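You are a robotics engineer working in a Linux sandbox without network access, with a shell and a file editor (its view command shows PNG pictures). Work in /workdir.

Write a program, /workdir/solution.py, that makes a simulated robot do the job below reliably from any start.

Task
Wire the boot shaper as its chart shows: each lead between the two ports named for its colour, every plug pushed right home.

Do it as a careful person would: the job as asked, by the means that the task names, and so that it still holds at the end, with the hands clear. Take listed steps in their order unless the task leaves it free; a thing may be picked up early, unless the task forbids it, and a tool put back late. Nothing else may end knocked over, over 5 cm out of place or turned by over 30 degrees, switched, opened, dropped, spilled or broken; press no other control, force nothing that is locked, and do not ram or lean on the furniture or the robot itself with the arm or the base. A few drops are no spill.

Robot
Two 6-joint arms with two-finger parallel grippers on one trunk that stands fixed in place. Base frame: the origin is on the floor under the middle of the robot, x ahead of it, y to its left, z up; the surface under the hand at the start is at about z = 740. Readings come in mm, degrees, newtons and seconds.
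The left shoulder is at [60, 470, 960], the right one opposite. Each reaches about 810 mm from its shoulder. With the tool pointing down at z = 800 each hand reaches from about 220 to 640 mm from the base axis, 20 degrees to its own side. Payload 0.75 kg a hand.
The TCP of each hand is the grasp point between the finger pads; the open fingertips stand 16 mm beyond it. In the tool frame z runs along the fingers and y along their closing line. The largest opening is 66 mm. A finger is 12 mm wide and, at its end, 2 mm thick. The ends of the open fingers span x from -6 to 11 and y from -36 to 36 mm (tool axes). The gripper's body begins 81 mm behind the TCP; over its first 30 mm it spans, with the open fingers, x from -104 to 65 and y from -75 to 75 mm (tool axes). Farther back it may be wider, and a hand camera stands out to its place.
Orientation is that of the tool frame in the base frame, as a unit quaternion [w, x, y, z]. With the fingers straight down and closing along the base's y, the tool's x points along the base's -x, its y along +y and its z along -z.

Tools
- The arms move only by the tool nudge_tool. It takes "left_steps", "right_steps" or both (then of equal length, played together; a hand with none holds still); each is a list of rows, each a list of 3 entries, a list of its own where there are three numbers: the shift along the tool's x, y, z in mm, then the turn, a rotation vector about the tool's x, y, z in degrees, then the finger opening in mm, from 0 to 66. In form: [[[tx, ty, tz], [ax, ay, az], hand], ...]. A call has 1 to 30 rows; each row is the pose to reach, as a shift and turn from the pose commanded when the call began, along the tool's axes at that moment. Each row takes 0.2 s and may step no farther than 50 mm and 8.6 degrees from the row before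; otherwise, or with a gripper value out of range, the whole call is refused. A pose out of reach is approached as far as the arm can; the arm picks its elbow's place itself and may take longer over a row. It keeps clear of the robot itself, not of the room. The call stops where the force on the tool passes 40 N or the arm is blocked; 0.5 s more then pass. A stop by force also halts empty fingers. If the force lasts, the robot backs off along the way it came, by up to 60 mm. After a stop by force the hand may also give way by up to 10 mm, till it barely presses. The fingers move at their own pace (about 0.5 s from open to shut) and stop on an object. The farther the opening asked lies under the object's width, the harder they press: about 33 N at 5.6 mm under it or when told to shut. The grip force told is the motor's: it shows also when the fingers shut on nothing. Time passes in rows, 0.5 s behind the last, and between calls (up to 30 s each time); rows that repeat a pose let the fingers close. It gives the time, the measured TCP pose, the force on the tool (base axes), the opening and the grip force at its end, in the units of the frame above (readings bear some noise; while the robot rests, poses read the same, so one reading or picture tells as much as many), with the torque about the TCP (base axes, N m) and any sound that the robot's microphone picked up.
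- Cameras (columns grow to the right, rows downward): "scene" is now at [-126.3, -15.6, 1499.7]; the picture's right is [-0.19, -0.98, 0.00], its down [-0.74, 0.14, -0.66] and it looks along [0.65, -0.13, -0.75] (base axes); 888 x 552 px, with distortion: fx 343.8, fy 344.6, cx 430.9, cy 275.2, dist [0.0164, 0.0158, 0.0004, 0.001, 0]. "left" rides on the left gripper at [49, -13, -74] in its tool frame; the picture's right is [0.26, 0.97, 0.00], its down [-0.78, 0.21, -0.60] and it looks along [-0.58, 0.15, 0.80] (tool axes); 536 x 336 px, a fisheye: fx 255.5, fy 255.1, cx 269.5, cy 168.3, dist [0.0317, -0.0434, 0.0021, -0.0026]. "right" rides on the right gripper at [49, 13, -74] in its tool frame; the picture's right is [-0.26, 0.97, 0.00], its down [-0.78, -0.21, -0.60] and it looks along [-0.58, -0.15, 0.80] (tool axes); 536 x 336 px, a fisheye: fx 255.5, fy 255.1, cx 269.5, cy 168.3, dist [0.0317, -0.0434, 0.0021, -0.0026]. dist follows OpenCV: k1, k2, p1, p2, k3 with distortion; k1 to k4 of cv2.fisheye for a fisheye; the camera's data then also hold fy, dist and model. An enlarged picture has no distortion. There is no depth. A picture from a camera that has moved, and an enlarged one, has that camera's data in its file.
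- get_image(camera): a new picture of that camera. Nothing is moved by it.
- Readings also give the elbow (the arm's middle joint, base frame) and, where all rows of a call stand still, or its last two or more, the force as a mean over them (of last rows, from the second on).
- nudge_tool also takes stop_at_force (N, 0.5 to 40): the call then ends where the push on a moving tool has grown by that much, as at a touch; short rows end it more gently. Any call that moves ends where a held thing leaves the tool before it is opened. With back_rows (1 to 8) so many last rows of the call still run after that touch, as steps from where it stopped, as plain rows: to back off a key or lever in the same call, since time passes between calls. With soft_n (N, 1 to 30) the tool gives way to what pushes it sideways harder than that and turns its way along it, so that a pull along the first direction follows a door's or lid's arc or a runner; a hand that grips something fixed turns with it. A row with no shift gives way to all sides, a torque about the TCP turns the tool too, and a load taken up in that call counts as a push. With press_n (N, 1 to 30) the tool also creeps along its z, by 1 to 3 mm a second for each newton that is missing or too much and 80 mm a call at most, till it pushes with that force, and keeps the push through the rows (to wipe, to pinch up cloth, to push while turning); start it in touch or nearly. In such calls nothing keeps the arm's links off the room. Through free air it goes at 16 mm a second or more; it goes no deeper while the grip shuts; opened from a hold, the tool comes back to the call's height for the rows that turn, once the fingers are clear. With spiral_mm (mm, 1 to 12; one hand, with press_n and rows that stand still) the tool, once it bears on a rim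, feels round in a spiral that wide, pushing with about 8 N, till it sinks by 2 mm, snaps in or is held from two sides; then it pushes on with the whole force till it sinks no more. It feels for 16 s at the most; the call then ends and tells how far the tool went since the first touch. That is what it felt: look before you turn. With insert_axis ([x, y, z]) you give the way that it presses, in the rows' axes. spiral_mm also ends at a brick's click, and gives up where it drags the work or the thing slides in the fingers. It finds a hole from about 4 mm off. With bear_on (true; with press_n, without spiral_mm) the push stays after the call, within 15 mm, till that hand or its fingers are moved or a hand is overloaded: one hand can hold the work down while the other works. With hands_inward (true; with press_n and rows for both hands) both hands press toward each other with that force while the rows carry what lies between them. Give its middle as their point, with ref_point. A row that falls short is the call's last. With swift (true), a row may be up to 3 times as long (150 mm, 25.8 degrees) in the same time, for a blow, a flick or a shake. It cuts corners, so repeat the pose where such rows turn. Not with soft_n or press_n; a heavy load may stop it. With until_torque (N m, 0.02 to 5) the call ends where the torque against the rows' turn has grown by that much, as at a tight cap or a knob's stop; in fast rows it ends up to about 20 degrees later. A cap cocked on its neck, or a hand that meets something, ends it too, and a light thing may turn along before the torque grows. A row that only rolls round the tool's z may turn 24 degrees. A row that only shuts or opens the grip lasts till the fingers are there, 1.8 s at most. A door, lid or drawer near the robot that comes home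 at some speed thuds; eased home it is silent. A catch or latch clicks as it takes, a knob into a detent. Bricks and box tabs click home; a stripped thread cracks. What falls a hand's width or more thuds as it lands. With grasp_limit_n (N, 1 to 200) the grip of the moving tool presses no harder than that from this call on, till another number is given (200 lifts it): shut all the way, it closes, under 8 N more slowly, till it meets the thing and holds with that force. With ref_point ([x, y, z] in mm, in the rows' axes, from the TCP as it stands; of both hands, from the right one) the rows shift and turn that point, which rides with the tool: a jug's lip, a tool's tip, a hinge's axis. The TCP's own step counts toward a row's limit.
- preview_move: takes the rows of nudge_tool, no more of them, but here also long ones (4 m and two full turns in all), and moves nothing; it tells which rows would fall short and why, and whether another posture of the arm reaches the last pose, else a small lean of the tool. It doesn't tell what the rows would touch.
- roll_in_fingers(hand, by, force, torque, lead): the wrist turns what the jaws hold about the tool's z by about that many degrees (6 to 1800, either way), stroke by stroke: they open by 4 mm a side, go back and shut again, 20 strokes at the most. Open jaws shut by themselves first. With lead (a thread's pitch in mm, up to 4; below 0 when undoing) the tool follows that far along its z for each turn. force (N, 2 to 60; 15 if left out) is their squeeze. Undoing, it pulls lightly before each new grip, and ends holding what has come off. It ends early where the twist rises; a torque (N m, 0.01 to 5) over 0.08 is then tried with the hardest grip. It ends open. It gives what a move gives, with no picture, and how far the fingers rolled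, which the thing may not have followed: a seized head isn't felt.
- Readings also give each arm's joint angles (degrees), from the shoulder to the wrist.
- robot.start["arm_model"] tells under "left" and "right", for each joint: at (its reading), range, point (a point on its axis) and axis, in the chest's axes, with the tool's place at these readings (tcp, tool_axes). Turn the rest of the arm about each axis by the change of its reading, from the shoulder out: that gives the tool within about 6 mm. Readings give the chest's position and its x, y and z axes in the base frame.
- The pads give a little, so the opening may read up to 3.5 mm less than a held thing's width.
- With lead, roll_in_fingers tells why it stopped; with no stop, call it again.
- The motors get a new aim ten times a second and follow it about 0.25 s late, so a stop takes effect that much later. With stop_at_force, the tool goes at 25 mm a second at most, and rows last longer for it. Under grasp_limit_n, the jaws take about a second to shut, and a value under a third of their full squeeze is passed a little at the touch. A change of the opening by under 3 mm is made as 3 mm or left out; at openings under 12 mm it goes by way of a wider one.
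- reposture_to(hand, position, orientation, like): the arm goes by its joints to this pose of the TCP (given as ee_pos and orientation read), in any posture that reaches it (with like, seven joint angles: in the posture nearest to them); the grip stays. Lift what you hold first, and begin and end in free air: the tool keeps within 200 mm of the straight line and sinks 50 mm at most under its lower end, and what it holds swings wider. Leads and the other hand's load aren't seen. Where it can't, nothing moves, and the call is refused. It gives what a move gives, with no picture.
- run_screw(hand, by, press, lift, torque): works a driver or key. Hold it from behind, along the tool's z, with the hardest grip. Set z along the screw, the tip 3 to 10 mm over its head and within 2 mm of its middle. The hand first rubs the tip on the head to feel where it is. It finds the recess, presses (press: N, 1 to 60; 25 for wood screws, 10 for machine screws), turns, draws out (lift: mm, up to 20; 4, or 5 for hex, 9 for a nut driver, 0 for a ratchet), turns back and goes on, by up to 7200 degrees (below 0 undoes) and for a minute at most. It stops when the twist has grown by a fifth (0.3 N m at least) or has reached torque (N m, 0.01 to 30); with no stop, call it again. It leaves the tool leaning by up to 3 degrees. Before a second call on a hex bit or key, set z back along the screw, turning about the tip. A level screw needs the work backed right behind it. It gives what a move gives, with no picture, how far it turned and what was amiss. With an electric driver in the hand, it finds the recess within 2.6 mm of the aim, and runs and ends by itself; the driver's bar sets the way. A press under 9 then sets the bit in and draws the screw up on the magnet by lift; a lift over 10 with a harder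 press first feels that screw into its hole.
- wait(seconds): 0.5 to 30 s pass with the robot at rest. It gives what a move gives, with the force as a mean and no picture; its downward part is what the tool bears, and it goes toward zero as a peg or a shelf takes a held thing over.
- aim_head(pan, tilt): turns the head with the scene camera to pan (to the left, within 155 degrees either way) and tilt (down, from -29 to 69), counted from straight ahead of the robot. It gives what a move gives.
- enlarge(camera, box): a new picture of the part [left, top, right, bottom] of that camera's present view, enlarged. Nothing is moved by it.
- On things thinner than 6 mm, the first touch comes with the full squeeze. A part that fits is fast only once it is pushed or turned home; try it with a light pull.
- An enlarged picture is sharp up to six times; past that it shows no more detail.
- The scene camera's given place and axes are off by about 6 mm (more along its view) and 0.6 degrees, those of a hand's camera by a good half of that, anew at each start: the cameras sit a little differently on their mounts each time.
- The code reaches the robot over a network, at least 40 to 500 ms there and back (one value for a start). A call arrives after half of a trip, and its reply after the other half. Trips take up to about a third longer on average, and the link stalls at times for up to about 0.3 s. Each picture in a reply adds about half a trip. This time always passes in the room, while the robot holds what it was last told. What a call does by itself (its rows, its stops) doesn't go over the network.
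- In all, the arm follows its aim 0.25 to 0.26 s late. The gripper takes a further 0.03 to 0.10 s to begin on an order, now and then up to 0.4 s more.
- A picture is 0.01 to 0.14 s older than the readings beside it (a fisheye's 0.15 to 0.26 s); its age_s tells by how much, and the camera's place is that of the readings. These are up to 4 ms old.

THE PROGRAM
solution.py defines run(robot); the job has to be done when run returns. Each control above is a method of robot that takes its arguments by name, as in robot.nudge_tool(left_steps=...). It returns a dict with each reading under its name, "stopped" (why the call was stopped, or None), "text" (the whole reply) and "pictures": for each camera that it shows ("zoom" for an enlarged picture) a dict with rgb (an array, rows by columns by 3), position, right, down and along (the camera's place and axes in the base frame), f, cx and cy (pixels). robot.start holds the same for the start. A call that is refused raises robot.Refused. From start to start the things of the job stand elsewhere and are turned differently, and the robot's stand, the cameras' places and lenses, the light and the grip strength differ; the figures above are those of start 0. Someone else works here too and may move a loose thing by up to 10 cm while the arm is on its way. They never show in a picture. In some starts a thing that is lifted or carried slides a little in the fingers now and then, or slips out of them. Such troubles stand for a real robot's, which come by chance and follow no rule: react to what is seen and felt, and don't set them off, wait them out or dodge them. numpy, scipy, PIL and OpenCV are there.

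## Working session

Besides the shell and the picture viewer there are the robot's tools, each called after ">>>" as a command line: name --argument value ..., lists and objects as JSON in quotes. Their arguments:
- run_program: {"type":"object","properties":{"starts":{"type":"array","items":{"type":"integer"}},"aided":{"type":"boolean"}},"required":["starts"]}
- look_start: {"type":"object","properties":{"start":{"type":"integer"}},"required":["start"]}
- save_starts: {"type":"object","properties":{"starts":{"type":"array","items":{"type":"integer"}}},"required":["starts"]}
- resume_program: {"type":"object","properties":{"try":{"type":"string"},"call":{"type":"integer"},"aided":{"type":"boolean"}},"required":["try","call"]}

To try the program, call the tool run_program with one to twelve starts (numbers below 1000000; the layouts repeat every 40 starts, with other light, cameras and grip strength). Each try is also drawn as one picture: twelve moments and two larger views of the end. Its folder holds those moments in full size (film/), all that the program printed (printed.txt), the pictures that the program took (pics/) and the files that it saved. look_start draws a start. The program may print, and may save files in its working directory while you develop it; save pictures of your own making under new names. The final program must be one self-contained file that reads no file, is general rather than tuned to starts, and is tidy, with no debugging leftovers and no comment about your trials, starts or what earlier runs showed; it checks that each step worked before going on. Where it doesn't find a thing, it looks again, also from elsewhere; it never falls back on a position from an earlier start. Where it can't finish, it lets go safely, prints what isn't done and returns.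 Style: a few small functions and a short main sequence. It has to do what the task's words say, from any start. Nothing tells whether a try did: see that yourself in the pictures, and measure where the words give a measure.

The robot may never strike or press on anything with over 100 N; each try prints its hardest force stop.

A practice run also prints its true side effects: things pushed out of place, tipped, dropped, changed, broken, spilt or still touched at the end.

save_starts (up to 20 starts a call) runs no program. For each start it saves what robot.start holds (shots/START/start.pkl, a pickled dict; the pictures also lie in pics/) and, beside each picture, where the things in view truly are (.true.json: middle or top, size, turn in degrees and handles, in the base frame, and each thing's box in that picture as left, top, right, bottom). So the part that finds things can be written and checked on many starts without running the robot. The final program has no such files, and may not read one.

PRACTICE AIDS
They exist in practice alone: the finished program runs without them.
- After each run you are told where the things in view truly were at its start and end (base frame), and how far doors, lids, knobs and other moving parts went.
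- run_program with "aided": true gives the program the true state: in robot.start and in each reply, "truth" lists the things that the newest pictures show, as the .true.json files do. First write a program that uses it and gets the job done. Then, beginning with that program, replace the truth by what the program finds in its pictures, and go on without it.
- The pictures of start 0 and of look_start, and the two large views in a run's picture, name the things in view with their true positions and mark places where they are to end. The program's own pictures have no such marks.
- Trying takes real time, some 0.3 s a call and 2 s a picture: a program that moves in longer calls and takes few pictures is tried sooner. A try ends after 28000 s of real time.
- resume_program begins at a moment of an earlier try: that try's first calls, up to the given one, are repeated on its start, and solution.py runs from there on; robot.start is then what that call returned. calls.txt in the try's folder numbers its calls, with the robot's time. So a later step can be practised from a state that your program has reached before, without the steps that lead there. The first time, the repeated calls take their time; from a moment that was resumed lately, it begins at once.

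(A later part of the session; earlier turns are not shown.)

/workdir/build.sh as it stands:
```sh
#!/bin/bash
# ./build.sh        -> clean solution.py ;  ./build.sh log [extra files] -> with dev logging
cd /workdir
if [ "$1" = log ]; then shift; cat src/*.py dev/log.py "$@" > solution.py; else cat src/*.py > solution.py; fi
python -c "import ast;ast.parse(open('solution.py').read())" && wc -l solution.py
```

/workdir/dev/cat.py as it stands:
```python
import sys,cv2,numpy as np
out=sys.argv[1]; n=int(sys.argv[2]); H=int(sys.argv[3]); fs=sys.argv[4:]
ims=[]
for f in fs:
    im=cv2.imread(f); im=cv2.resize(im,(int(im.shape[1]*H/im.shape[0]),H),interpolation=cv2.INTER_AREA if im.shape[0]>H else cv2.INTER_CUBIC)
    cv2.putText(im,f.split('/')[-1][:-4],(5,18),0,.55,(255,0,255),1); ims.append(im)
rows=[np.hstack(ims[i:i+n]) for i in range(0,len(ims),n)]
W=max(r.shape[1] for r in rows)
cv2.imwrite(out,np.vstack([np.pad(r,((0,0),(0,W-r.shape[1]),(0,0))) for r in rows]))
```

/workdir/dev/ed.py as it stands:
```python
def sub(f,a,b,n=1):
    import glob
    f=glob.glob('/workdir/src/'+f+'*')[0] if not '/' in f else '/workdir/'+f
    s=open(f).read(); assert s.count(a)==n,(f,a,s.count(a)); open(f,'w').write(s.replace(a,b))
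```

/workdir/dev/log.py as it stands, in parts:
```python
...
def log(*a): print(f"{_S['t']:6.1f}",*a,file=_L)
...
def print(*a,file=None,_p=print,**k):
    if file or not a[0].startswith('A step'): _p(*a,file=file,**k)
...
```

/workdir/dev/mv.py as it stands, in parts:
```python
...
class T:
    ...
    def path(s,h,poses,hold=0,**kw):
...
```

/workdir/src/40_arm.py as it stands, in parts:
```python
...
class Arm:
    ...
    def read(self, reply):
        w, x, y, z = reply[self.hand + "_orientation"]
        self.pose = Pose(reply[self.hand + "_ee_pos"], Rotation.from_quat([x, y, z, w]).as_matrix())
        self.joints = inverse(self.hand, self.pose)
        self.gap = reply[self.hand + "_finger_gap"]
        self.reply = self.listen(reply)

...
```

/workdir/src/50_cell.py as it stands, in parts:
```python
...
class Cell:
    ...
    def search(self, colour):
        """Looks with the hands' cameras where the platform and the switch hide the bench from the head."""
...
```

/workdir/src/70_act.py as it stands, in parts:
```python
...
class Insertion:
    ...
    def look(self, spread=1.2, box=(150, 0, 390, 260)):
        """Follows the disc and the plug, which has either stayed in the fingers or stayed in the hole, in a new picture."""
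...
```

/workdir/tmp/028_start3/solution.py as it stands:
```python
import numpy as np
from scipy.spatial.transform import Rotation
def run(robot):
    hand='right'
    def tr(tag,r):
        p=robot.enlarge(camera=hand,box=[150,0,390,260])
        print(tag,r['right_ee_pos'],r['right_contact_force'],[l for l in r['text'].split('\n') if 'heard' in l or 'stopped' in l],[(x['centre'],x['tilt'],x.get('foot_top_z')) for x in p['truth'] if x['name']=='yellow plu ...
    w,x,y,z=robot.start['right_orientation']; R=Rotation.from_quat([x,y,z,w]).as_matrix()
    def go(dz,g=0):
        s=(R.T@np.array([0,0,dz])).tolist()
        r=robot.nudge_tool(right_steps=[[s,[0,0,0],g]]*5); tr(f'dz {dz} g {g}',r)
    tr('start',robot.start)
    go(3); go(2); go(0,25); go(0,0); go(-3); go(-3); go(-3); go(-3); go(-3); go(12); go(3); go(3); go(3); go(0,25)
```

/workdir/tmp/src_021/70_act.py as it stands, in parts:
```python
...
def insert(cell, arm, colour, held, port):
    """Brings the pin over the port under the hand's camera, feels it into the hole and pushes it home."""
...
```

View /workdir/tmp/a.png

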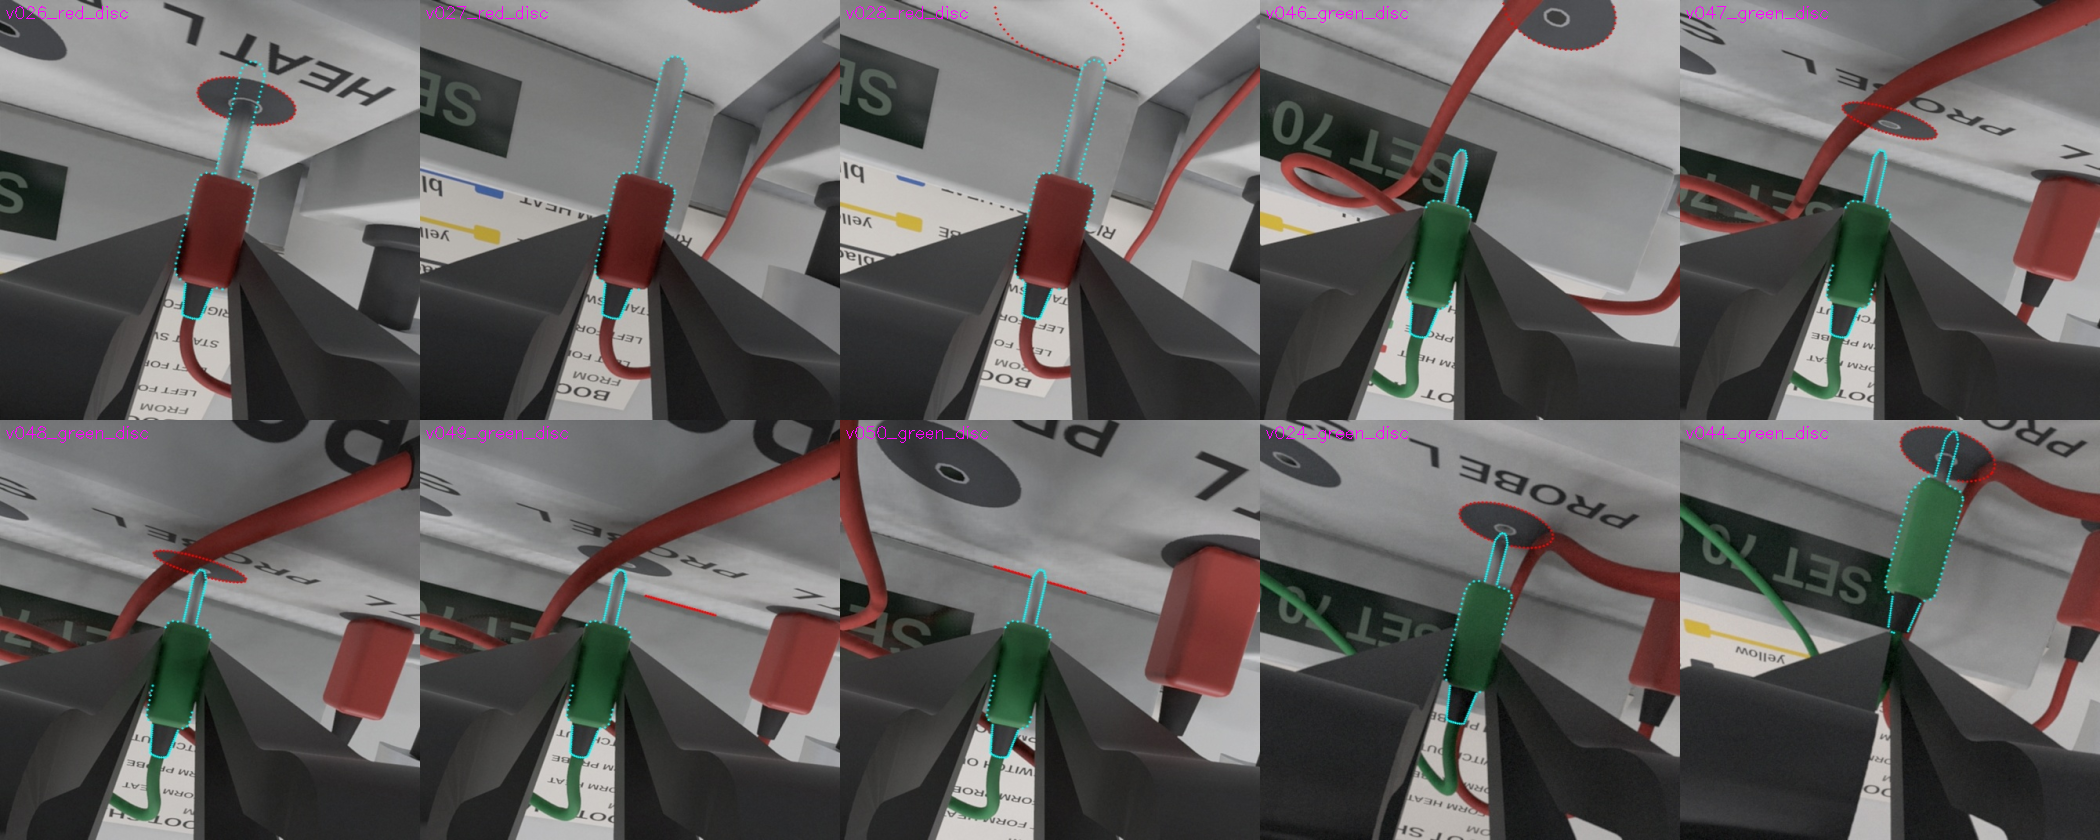

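```bash
cd /workdir && python - <<'E'
import glob,re
for d in sorted(glob.glob('runs/027_*')+glob.glob('runs/029_*')+glob.glob('runs/03*')):
    L=open(d+'/log.txt').read().split('\n')
    for i,l in enumerate(L):
        if 'stopped in row' in l and ('limit' in l or 'blocked' in l):
            t=float(l.split()[0]); nxt=L[i+1].split()[1]
            ms=[]
            for x in L[i+1:i+25]:
                p=x.split()
                if len(p)<3 or float(p[0])>t+22 or 'stopped in row' in x: break
                if p[1]=='move' and 'touch' not in x or p[1]=='move' and int(p[2])<6:
                    e=re.search(r'err \[(.*?)\]',x).group(1).split(); s=re.search(r'sag \[(.*?)\]',x).group(1).split(); ms.append(f"{float(p[0])-t:.0f}s z{e[2]} s{s[1]}{'t' if 'touch' in x else ''}")
            if d[5:8]!='027' or 'start12' not in d: print(d[5:],t,'B' if 'blocked' in l else 'F',nxt,'|',', '.join(ms))
E
grep -h "stopped" runs/031_start1/calls.txt runs/031_start7/calls.txt | cut -c1-400 | head -4
```

```text
027_start1 772.1 F grip | 4s z-3. s-0.4t
027_start1 776.1 F ! | 
027_start1 778.2 F TROUBLE | 
027_start1 778.2 F ! | 
027_start1 780.0 F TROUBLE | 
027_start1 780.0 F SURVEY | 15s z-12.1 s-0.9
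027_start10 789.9 F down | 3s z4.3 s-0.9
027_start18 373.4 F push | 9s z14.6 s-1.4t
027_start2 454.4 F TROUBLE | 
027_start2 454.4 F ! | 
027_start2 456.2 F TROUBLE | 
027_start2 456.2 F ! | 
027_start2 458.0 F TROUBLE | 
027_start2 458.0 F ! | 
027_start2 459.8 F TROUBLE | 
027_start2 459.8 F ! | 
027_start2 461.6 F TROUBLE | 
027_start2 461.6 F ! | 
027_start2 463.4 F TROUBLE | 
027_start2 463.4 F ! | 
027_start2 465.2 F TROUBLE | 
027_start2 465.2 F ! | 
027_start2 467.0 F TROUBLE | 
027_start2 467.0 F CAPPED | 
027_start22 699.4 F push | 
027_start22 702.0 F push | 
027_start22 758.2 F push | 
027_start22 761.0 F push | 
027_start4 1172.6 F push | 
027_start4 1175.5 F push | 
027_start6 919.0 F push | 5s z17.4 s-1.4t
027_start9 425.1 F move | 0s z8.2 s-0.9t
027_start9 809.0 F down | 
027_start9 994.0 F END | 
029_start3 314.2 F push | 
029_start3 355.2 F move | 0s z-11.3 s-0.2t
029_start3 782.9 F move | 0s z-17.9 s-1.5t
029_start3 784.9 F ! | 
029_start3 786.3 F move | 
029_start3 786.3 F ! | 
029_start3 788.3 F grip | 4s z13.1 s-1.5t
029_start3 791.8 F SURVEY | 
029_start3 857.2 F move | 2s z-17.1 s-1.5t
029_start3 859.0 F ! | 
029_start3 861.0 F grip | 4s z12.5 s-1.5t
029_start3 864.6 F ! | 
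029_start3 1050.1 F RECOVER | 
029_start3 1050.1 F grip | 
029_start3 1053.6 F SURVEY | 
029_start3 1121.9 F move | 2s z-13.9 s-1.4t
029_start3 1123.8 F ! | 
029_start3 1125.7 F grip | 3s z12.5 s-1.4t
029_start3 1129.0 F SURVEY | 
030_start11 89.2 F move | 0s z-11.6 s-1.6t, 6s z15.2 s-1.6t
030_start11 796.7 F push | 
030_start11 923.6 F move | 
030_start11 926.0 F grip | 4s z9. s-1.1t
030_start11 930.1 F SURVEY | 
030_start13 136.2 F grip | 4s z8.4 s-1.4t
030_start14 382.6 F move | 0s z-11.4 s-1.6t, 5s z11.4 s-1.6t
030_start14 851.8 F push | 
030_start14 854.9 F push | 
030_start14 857.5 F push | 
030_start14 859.8 F push | 
030_start15 233.8 F move | 0s z-11.2 s-2.t, 5s z17.7 s-2.t
030_start16 761.9 F grip | 
030_start19 328.2 F push | 7s z9.1 s-1.t
030_start19 605.9 F move | 0s z-11.6 s-1.7t, 5s z13.7 s-1.7t
030_start19 1089.2 F move | 0s z-11.2 s-1.5t, 5s z11.6 s-1.5t
030_start24 579.8 F grip | 3s z8. s-0.2
030_start24 667.6 F grip | 3s z6.8 s-0.5
030_start24 715.8 F grip | 3s z6.8 s-0.3
031_start1 140.7 B push | 
031_start1 145.4 B push | 4s z12.2 s-1.3t
031_start1 275.3 B push | 
031_start1 280.0 B push | 4s z10.6 s-1.2t
031_start3 137.6 F grip | 3s z4.9 s-0.4
031_start5 292.5 F push | 
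031_start5 294.8 F push | 7s z14.1 s-1.5t
031_start7 228.9 F push | 
```

```bash
cd /workdir && python - <<'E'
import glob,re,collections,numpy as np
rows=[]
for d in sorted(glob.glob('runs/02[5-9]_*')+glob.glob('runs/030*')):
    L=open(d+'/log.txt').read().split('\n'); cur=None
    for i,l in enumerate(L):
        p=l.split()
        if len(p)<3 and not(len(p)==2): continue
        if p[1] in('SURVEY','SEARCH'): col=p[3]
        if p[1]=='ENTERED' and p[2]=='True': cur=[]
        elif cur is not None:
            if p[1]=='look':
                g=float(re.search(r' gap (\S+)',l).group(1)); le=[int(x) for x in re.search(r'lean \[(.*?)\]',l).group(1).split()]; tz=re.search(r'tz \[\((\d+), (\d+)',l)
                cur.append((g,le,int(tz.group(2)) if tz else -1))
            if 'snap' in l or p[1] in('NECK','TROUBLE','RECOVER','ENTERED','SWEEP'):
                rows.append((d[5:],p[0],col,'snap' if 'snap' in l else p[1],cur)); cur=None
T=collections.defaultdict(list)
for r in rows:
    if r[4]: T[min(int(np.hypot(*r[4][0][1])),7)].append(len(r[4]) if r[3]=='snap' else 99)
for k in sorted(T): print(k,len(T[k]),sorted(collections.Counter(T[k]).items()))
for r in rows:
    if len(r[4])>6 or r[4] and np.hypot(*r[4][0][1])>=5: print(*r[:4],len(r[4]),r[4][0],r[4][-1])
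E
```

```text
0 3 [(1, 3)]
1 19 [(1, 13), (2, 2), (3, 1), (99, 3)]
2 32 [(1, 19), (2, 3), (3, 7), (4, 1), (8, 1), (99, 1)]
3 62 [(1, 37), (2, 18), (3, 6), (6, 1)]
4 45 [(1, 20), (2, 6), (3, 7), (4, 6), (5, 1), (9, 2), (99, 3)]
5 13 [(1, 5), (2, 2), (3, 3), (6, 1), (9, 1), (99, 1)]
7 3 [(99, 3)]
025_start0 739.8 blue snap 3 (12.2, [-5, 1], 1) (1.9, [-6, 1], 1)
025_start12 994.4 green NECK 7 (9.8, [8, 1], 6) (9.4, [7, -1], 6)
025_start18 960.1 green snap 2 (4.3, [-5, -1], 2) (2.3, [-8, -1], 2)
025_start18 1196.9 yellow NECK 7 (9.3, [7, -1], 10) (10.0, [7, 2], 7)
025_start36 783.7 black snap 6 (6.0, [4, -3], 5) (4.4, [-1, -4], 5)
025_start36 886.3 black snap 1 (4.0, [0, 5], 2) (4.0, [0, 5], 2)
025_start9 819.7 green NECK 7 (-3.3, [-8, 1], 59) (-2.1, [-13, 5], 59)
027_start1 239.0 blue snap 3 (10.5, [-5, 0], 1) (2.9, [-5, 0], 1)
027_start18 377.9 blue snap 8 (11.6, [-1, 2], 2) (11.2, [-1, 2], 2)
027_start18 647.4 green snap 1 (2.7, [-5, -1], 1) (2.7, [-5, -1], 1)
027_start22 95.9 red snap 9 (12.6, [-5, 0], 2) (2.4, [-5, 0], 1)
027_start22 708.2 yellow NECK 11 (6.8, [-1, 1], 6) (7.0, [-4, 1], 7)
027_start4 533.0 blue snap 9 (11.7, [-4, 0], 1) (4.3, [-4, 0], 1)
027_start4 1177.3 black NECK 11 (6.5, [5, -3], 7) (5.8, [4, -2], 5)
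027_start6 138.6 red snap 1 (4.7, [-5, 0], 1) (4.7, [-5, 0], 1)
027_start6 209.0 blue snap 1 (4.8, [-5, 0], 1) (4.8, [-5, 0], 1)
029_start3 314.2 blue snap 9 (13.9, [-4, 1], 2) (2.3, [-4, 1], 1)
030_start11 803.9 red NECK 8 (12.1, [-2, 0], 2) (2.2, [-1, 0], 1)
030_start14 861.7 black NECK 11 (5.8, [1, -1], 5) (5.8, [1, -4], 6)
030_start15 164.5 yellow snap 3 (3.7, [-5, 0], 3) (-0.4, [-5, 0], 3)
030_start19 260.3 green snap 1 (4.1, [-4, -3], 3) (4.1, [-4, -3], 3)
030_start23 335.9 green NECK 9 (6.6, [4, 0], 7) (4.6, [1, 0], 3)
030_start25 609.4 yellow snap 2 (4.8, [-5, -2], 3) (3.8, [-6, -2], 3)
```

```bash
cd /workdir && python - <<'E'
import glob,re,collections,numpy as np
C=collections.Counter(); low=[]
for d in sorted(glob.glob('runs/02[6-9]_*')+glob.glob('runs/030*')):
    for l in open(d+'/log.txt'):
        p=l.split()
        if len(p)>3 and p[1]=='look':
            s=int(re.search(r'\] (\d+) tip',l).group(1)); g=float(re.search(r' gap (\S+)',l).group(1)); C[s//10]+=1
            if s<50 or g<-1.5: low.append(f"{d[5:]} {p[2]} s{s} g{g}")
print(sorted(C.items())); print(low)
import sys; sys.path.insert(0,'dev')
from ed import sub
sub('40','''                self.aim = self.joints
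                return False''','''                self.aim = self.joints + self.sag
                return False''')
sub('70','''    def look(self, spread=1.2, box=(150, 0, 390, 260)):''','''    def look(self, spread=1.2, box=(150, 0, 390, 260), afield=False):''')
sub('70','''[plug(part) for part, _ in shape], free)''','''[plug(part) for part, _ in shape], afield)''')
sub('70','''self.look(2.5, (110, 0, 430, 260)))''','''self.look(2.5, (110, 0, 430, 260), afield=True))''')
sub('70','''view = self.look(1.5)''','''view = self.look(1.5, afield=True)''')
E
python dev/cat.py tmp/a.png 4 330 runs/031_start[0237]/*final.jpg; ls runs/031_start[0237]/*final.jpg; cat dev/viz.py
```

```text
[(0, 2), (4, 1), (5, 2), (6, 14), (7, 53), (8, 116), (9, 143), (10, 1858)]
['027_start1 v092 s47 g13.8', '027_start4 v148 s0 g6.3', '027_start4 v149 s0 g5.9', '030_start20 v091 s100 g-1.9']
runs/031_start0/v030_red_final.jpg
runs/031_start0/v031_green_final.jpg
runs/031_start2/v023_red_final.jpg
runs/031_start3/v036_blue_final.jpg
runs/031_start3/v037_yellow_final.jpg
runs/031_start7/v050_red_final.jpg
runs/031_start7/v051_green_final.jpg
import glob,pickle,json
for _f in sorted(glob.glob('/workdir/src/[1-8]*.py')): exec(compile(open(_f).read(),_f,'exec'))
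np.set_printoptions(precision=2,suppress=True,linewidth=170)
def loadv(f):
    if f.endswith('.pkl'): return View(list(pickle.load(open(f,'rb'))['pictures'].values())[0])
    p=json.load(open(f[:-4]+'.json')); p['rgb']=cv2.imread(f)[...,::-1]; return View(p)
def draw(v,items,scale=2,gamma=.6,im=None):
    if im is None: im=cv2.resize((255*(v.rgb[...,::-1]/255)**gamma).astype(np.uint8),None,fx=scale,fy=scale,interpolation=cv2.INTER_CUBIC)
    for shape,pose,hid,col in items:
        P,n,k=outline(v,shape,pose,hid)
        for q in (v.project(pose(P))+.5)*scale-.5: cv2.circle(im,(int(q[0]*16),int(q[1]*16)),16,col,-1,cv2.LINE_AA,4)
    return im
def grid(ims,n,out,H=None):
    if H: ims=[cv2.resize(i,(int(i.shape[1]*H/i.shape[0]),H),interpolation=cv2.INTER_AREA) for i in ims]
    h=max(i.shape[0] for i in ims); ims=[np.pad(i,((0,h-i.shape[0]),(0,0),(0,0))) for i in ims]
    rows=[np.hstack(ims[i:i+n]) for i in range(0,len(ims),n)]; W=max(r.shape[1] for r in rows)
    cv2.imwrite(out,np.vstack([np.pad(r,((0,0),(0,W-r.shape[1]),(0,0))) for r in rows]))
def tool(r,h):
    q=r[h+'_orientation']; return Pose(r[h+'_ee_pos'],Rotation.from_quat([q[1],q[2],q[3],q[0]]).as_matrix())
def loadw(f):
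    v=View.__new__(View); v.__dict__=pickle.load(open(f,'rb')); v.pose=Pose(*v.pose); return v
def loadr(f):
    d,fits,*_=pickle.load(open(glob.glob(f+'*.vw')[0],'rb')); v=View.__new__(View); v.__dict__=d; v.pose=Pose(*v.pose); v.rgb=cv2.imdecode(v.rgb,1).astype(np.float32); v.rgb=v.rgb/np.median((v.rgb+1)/(v.rgb+1).mean(2,keepdims=True),(0,1))
    return v,[(Pose(a,b),sp,h,Pose(c,e),sh) for a,b,sp,h,c,e,sh in fits]
```

View /workdir/tmp/a.png

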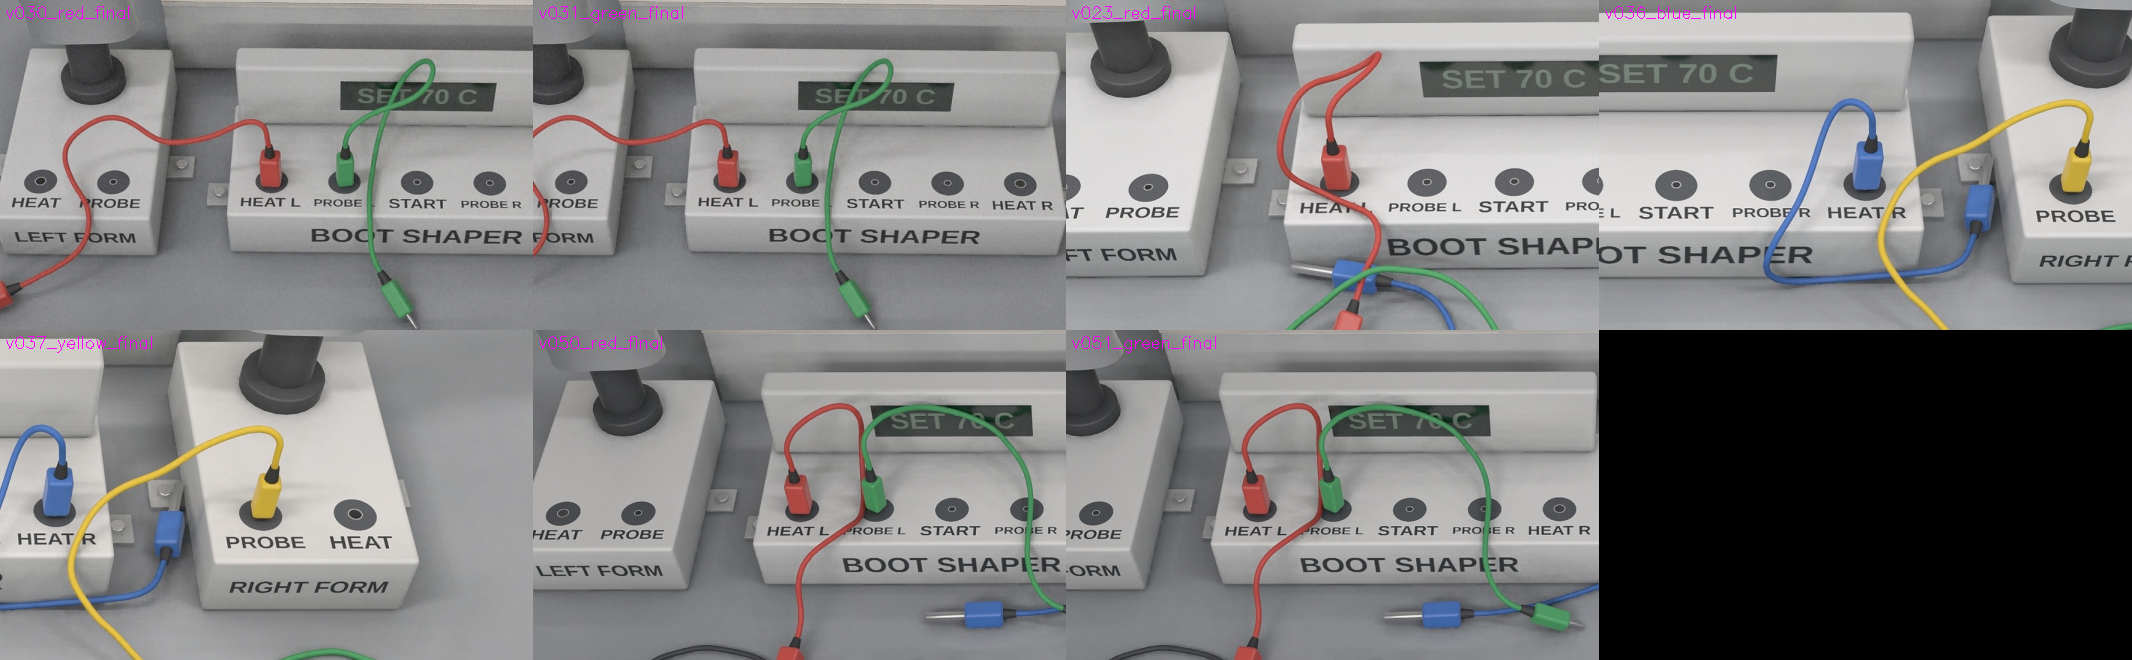

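```bash
cd /workdir && ./build.sh log && cp -r src tmp/src_032
```

```text
1622 solution.py
```

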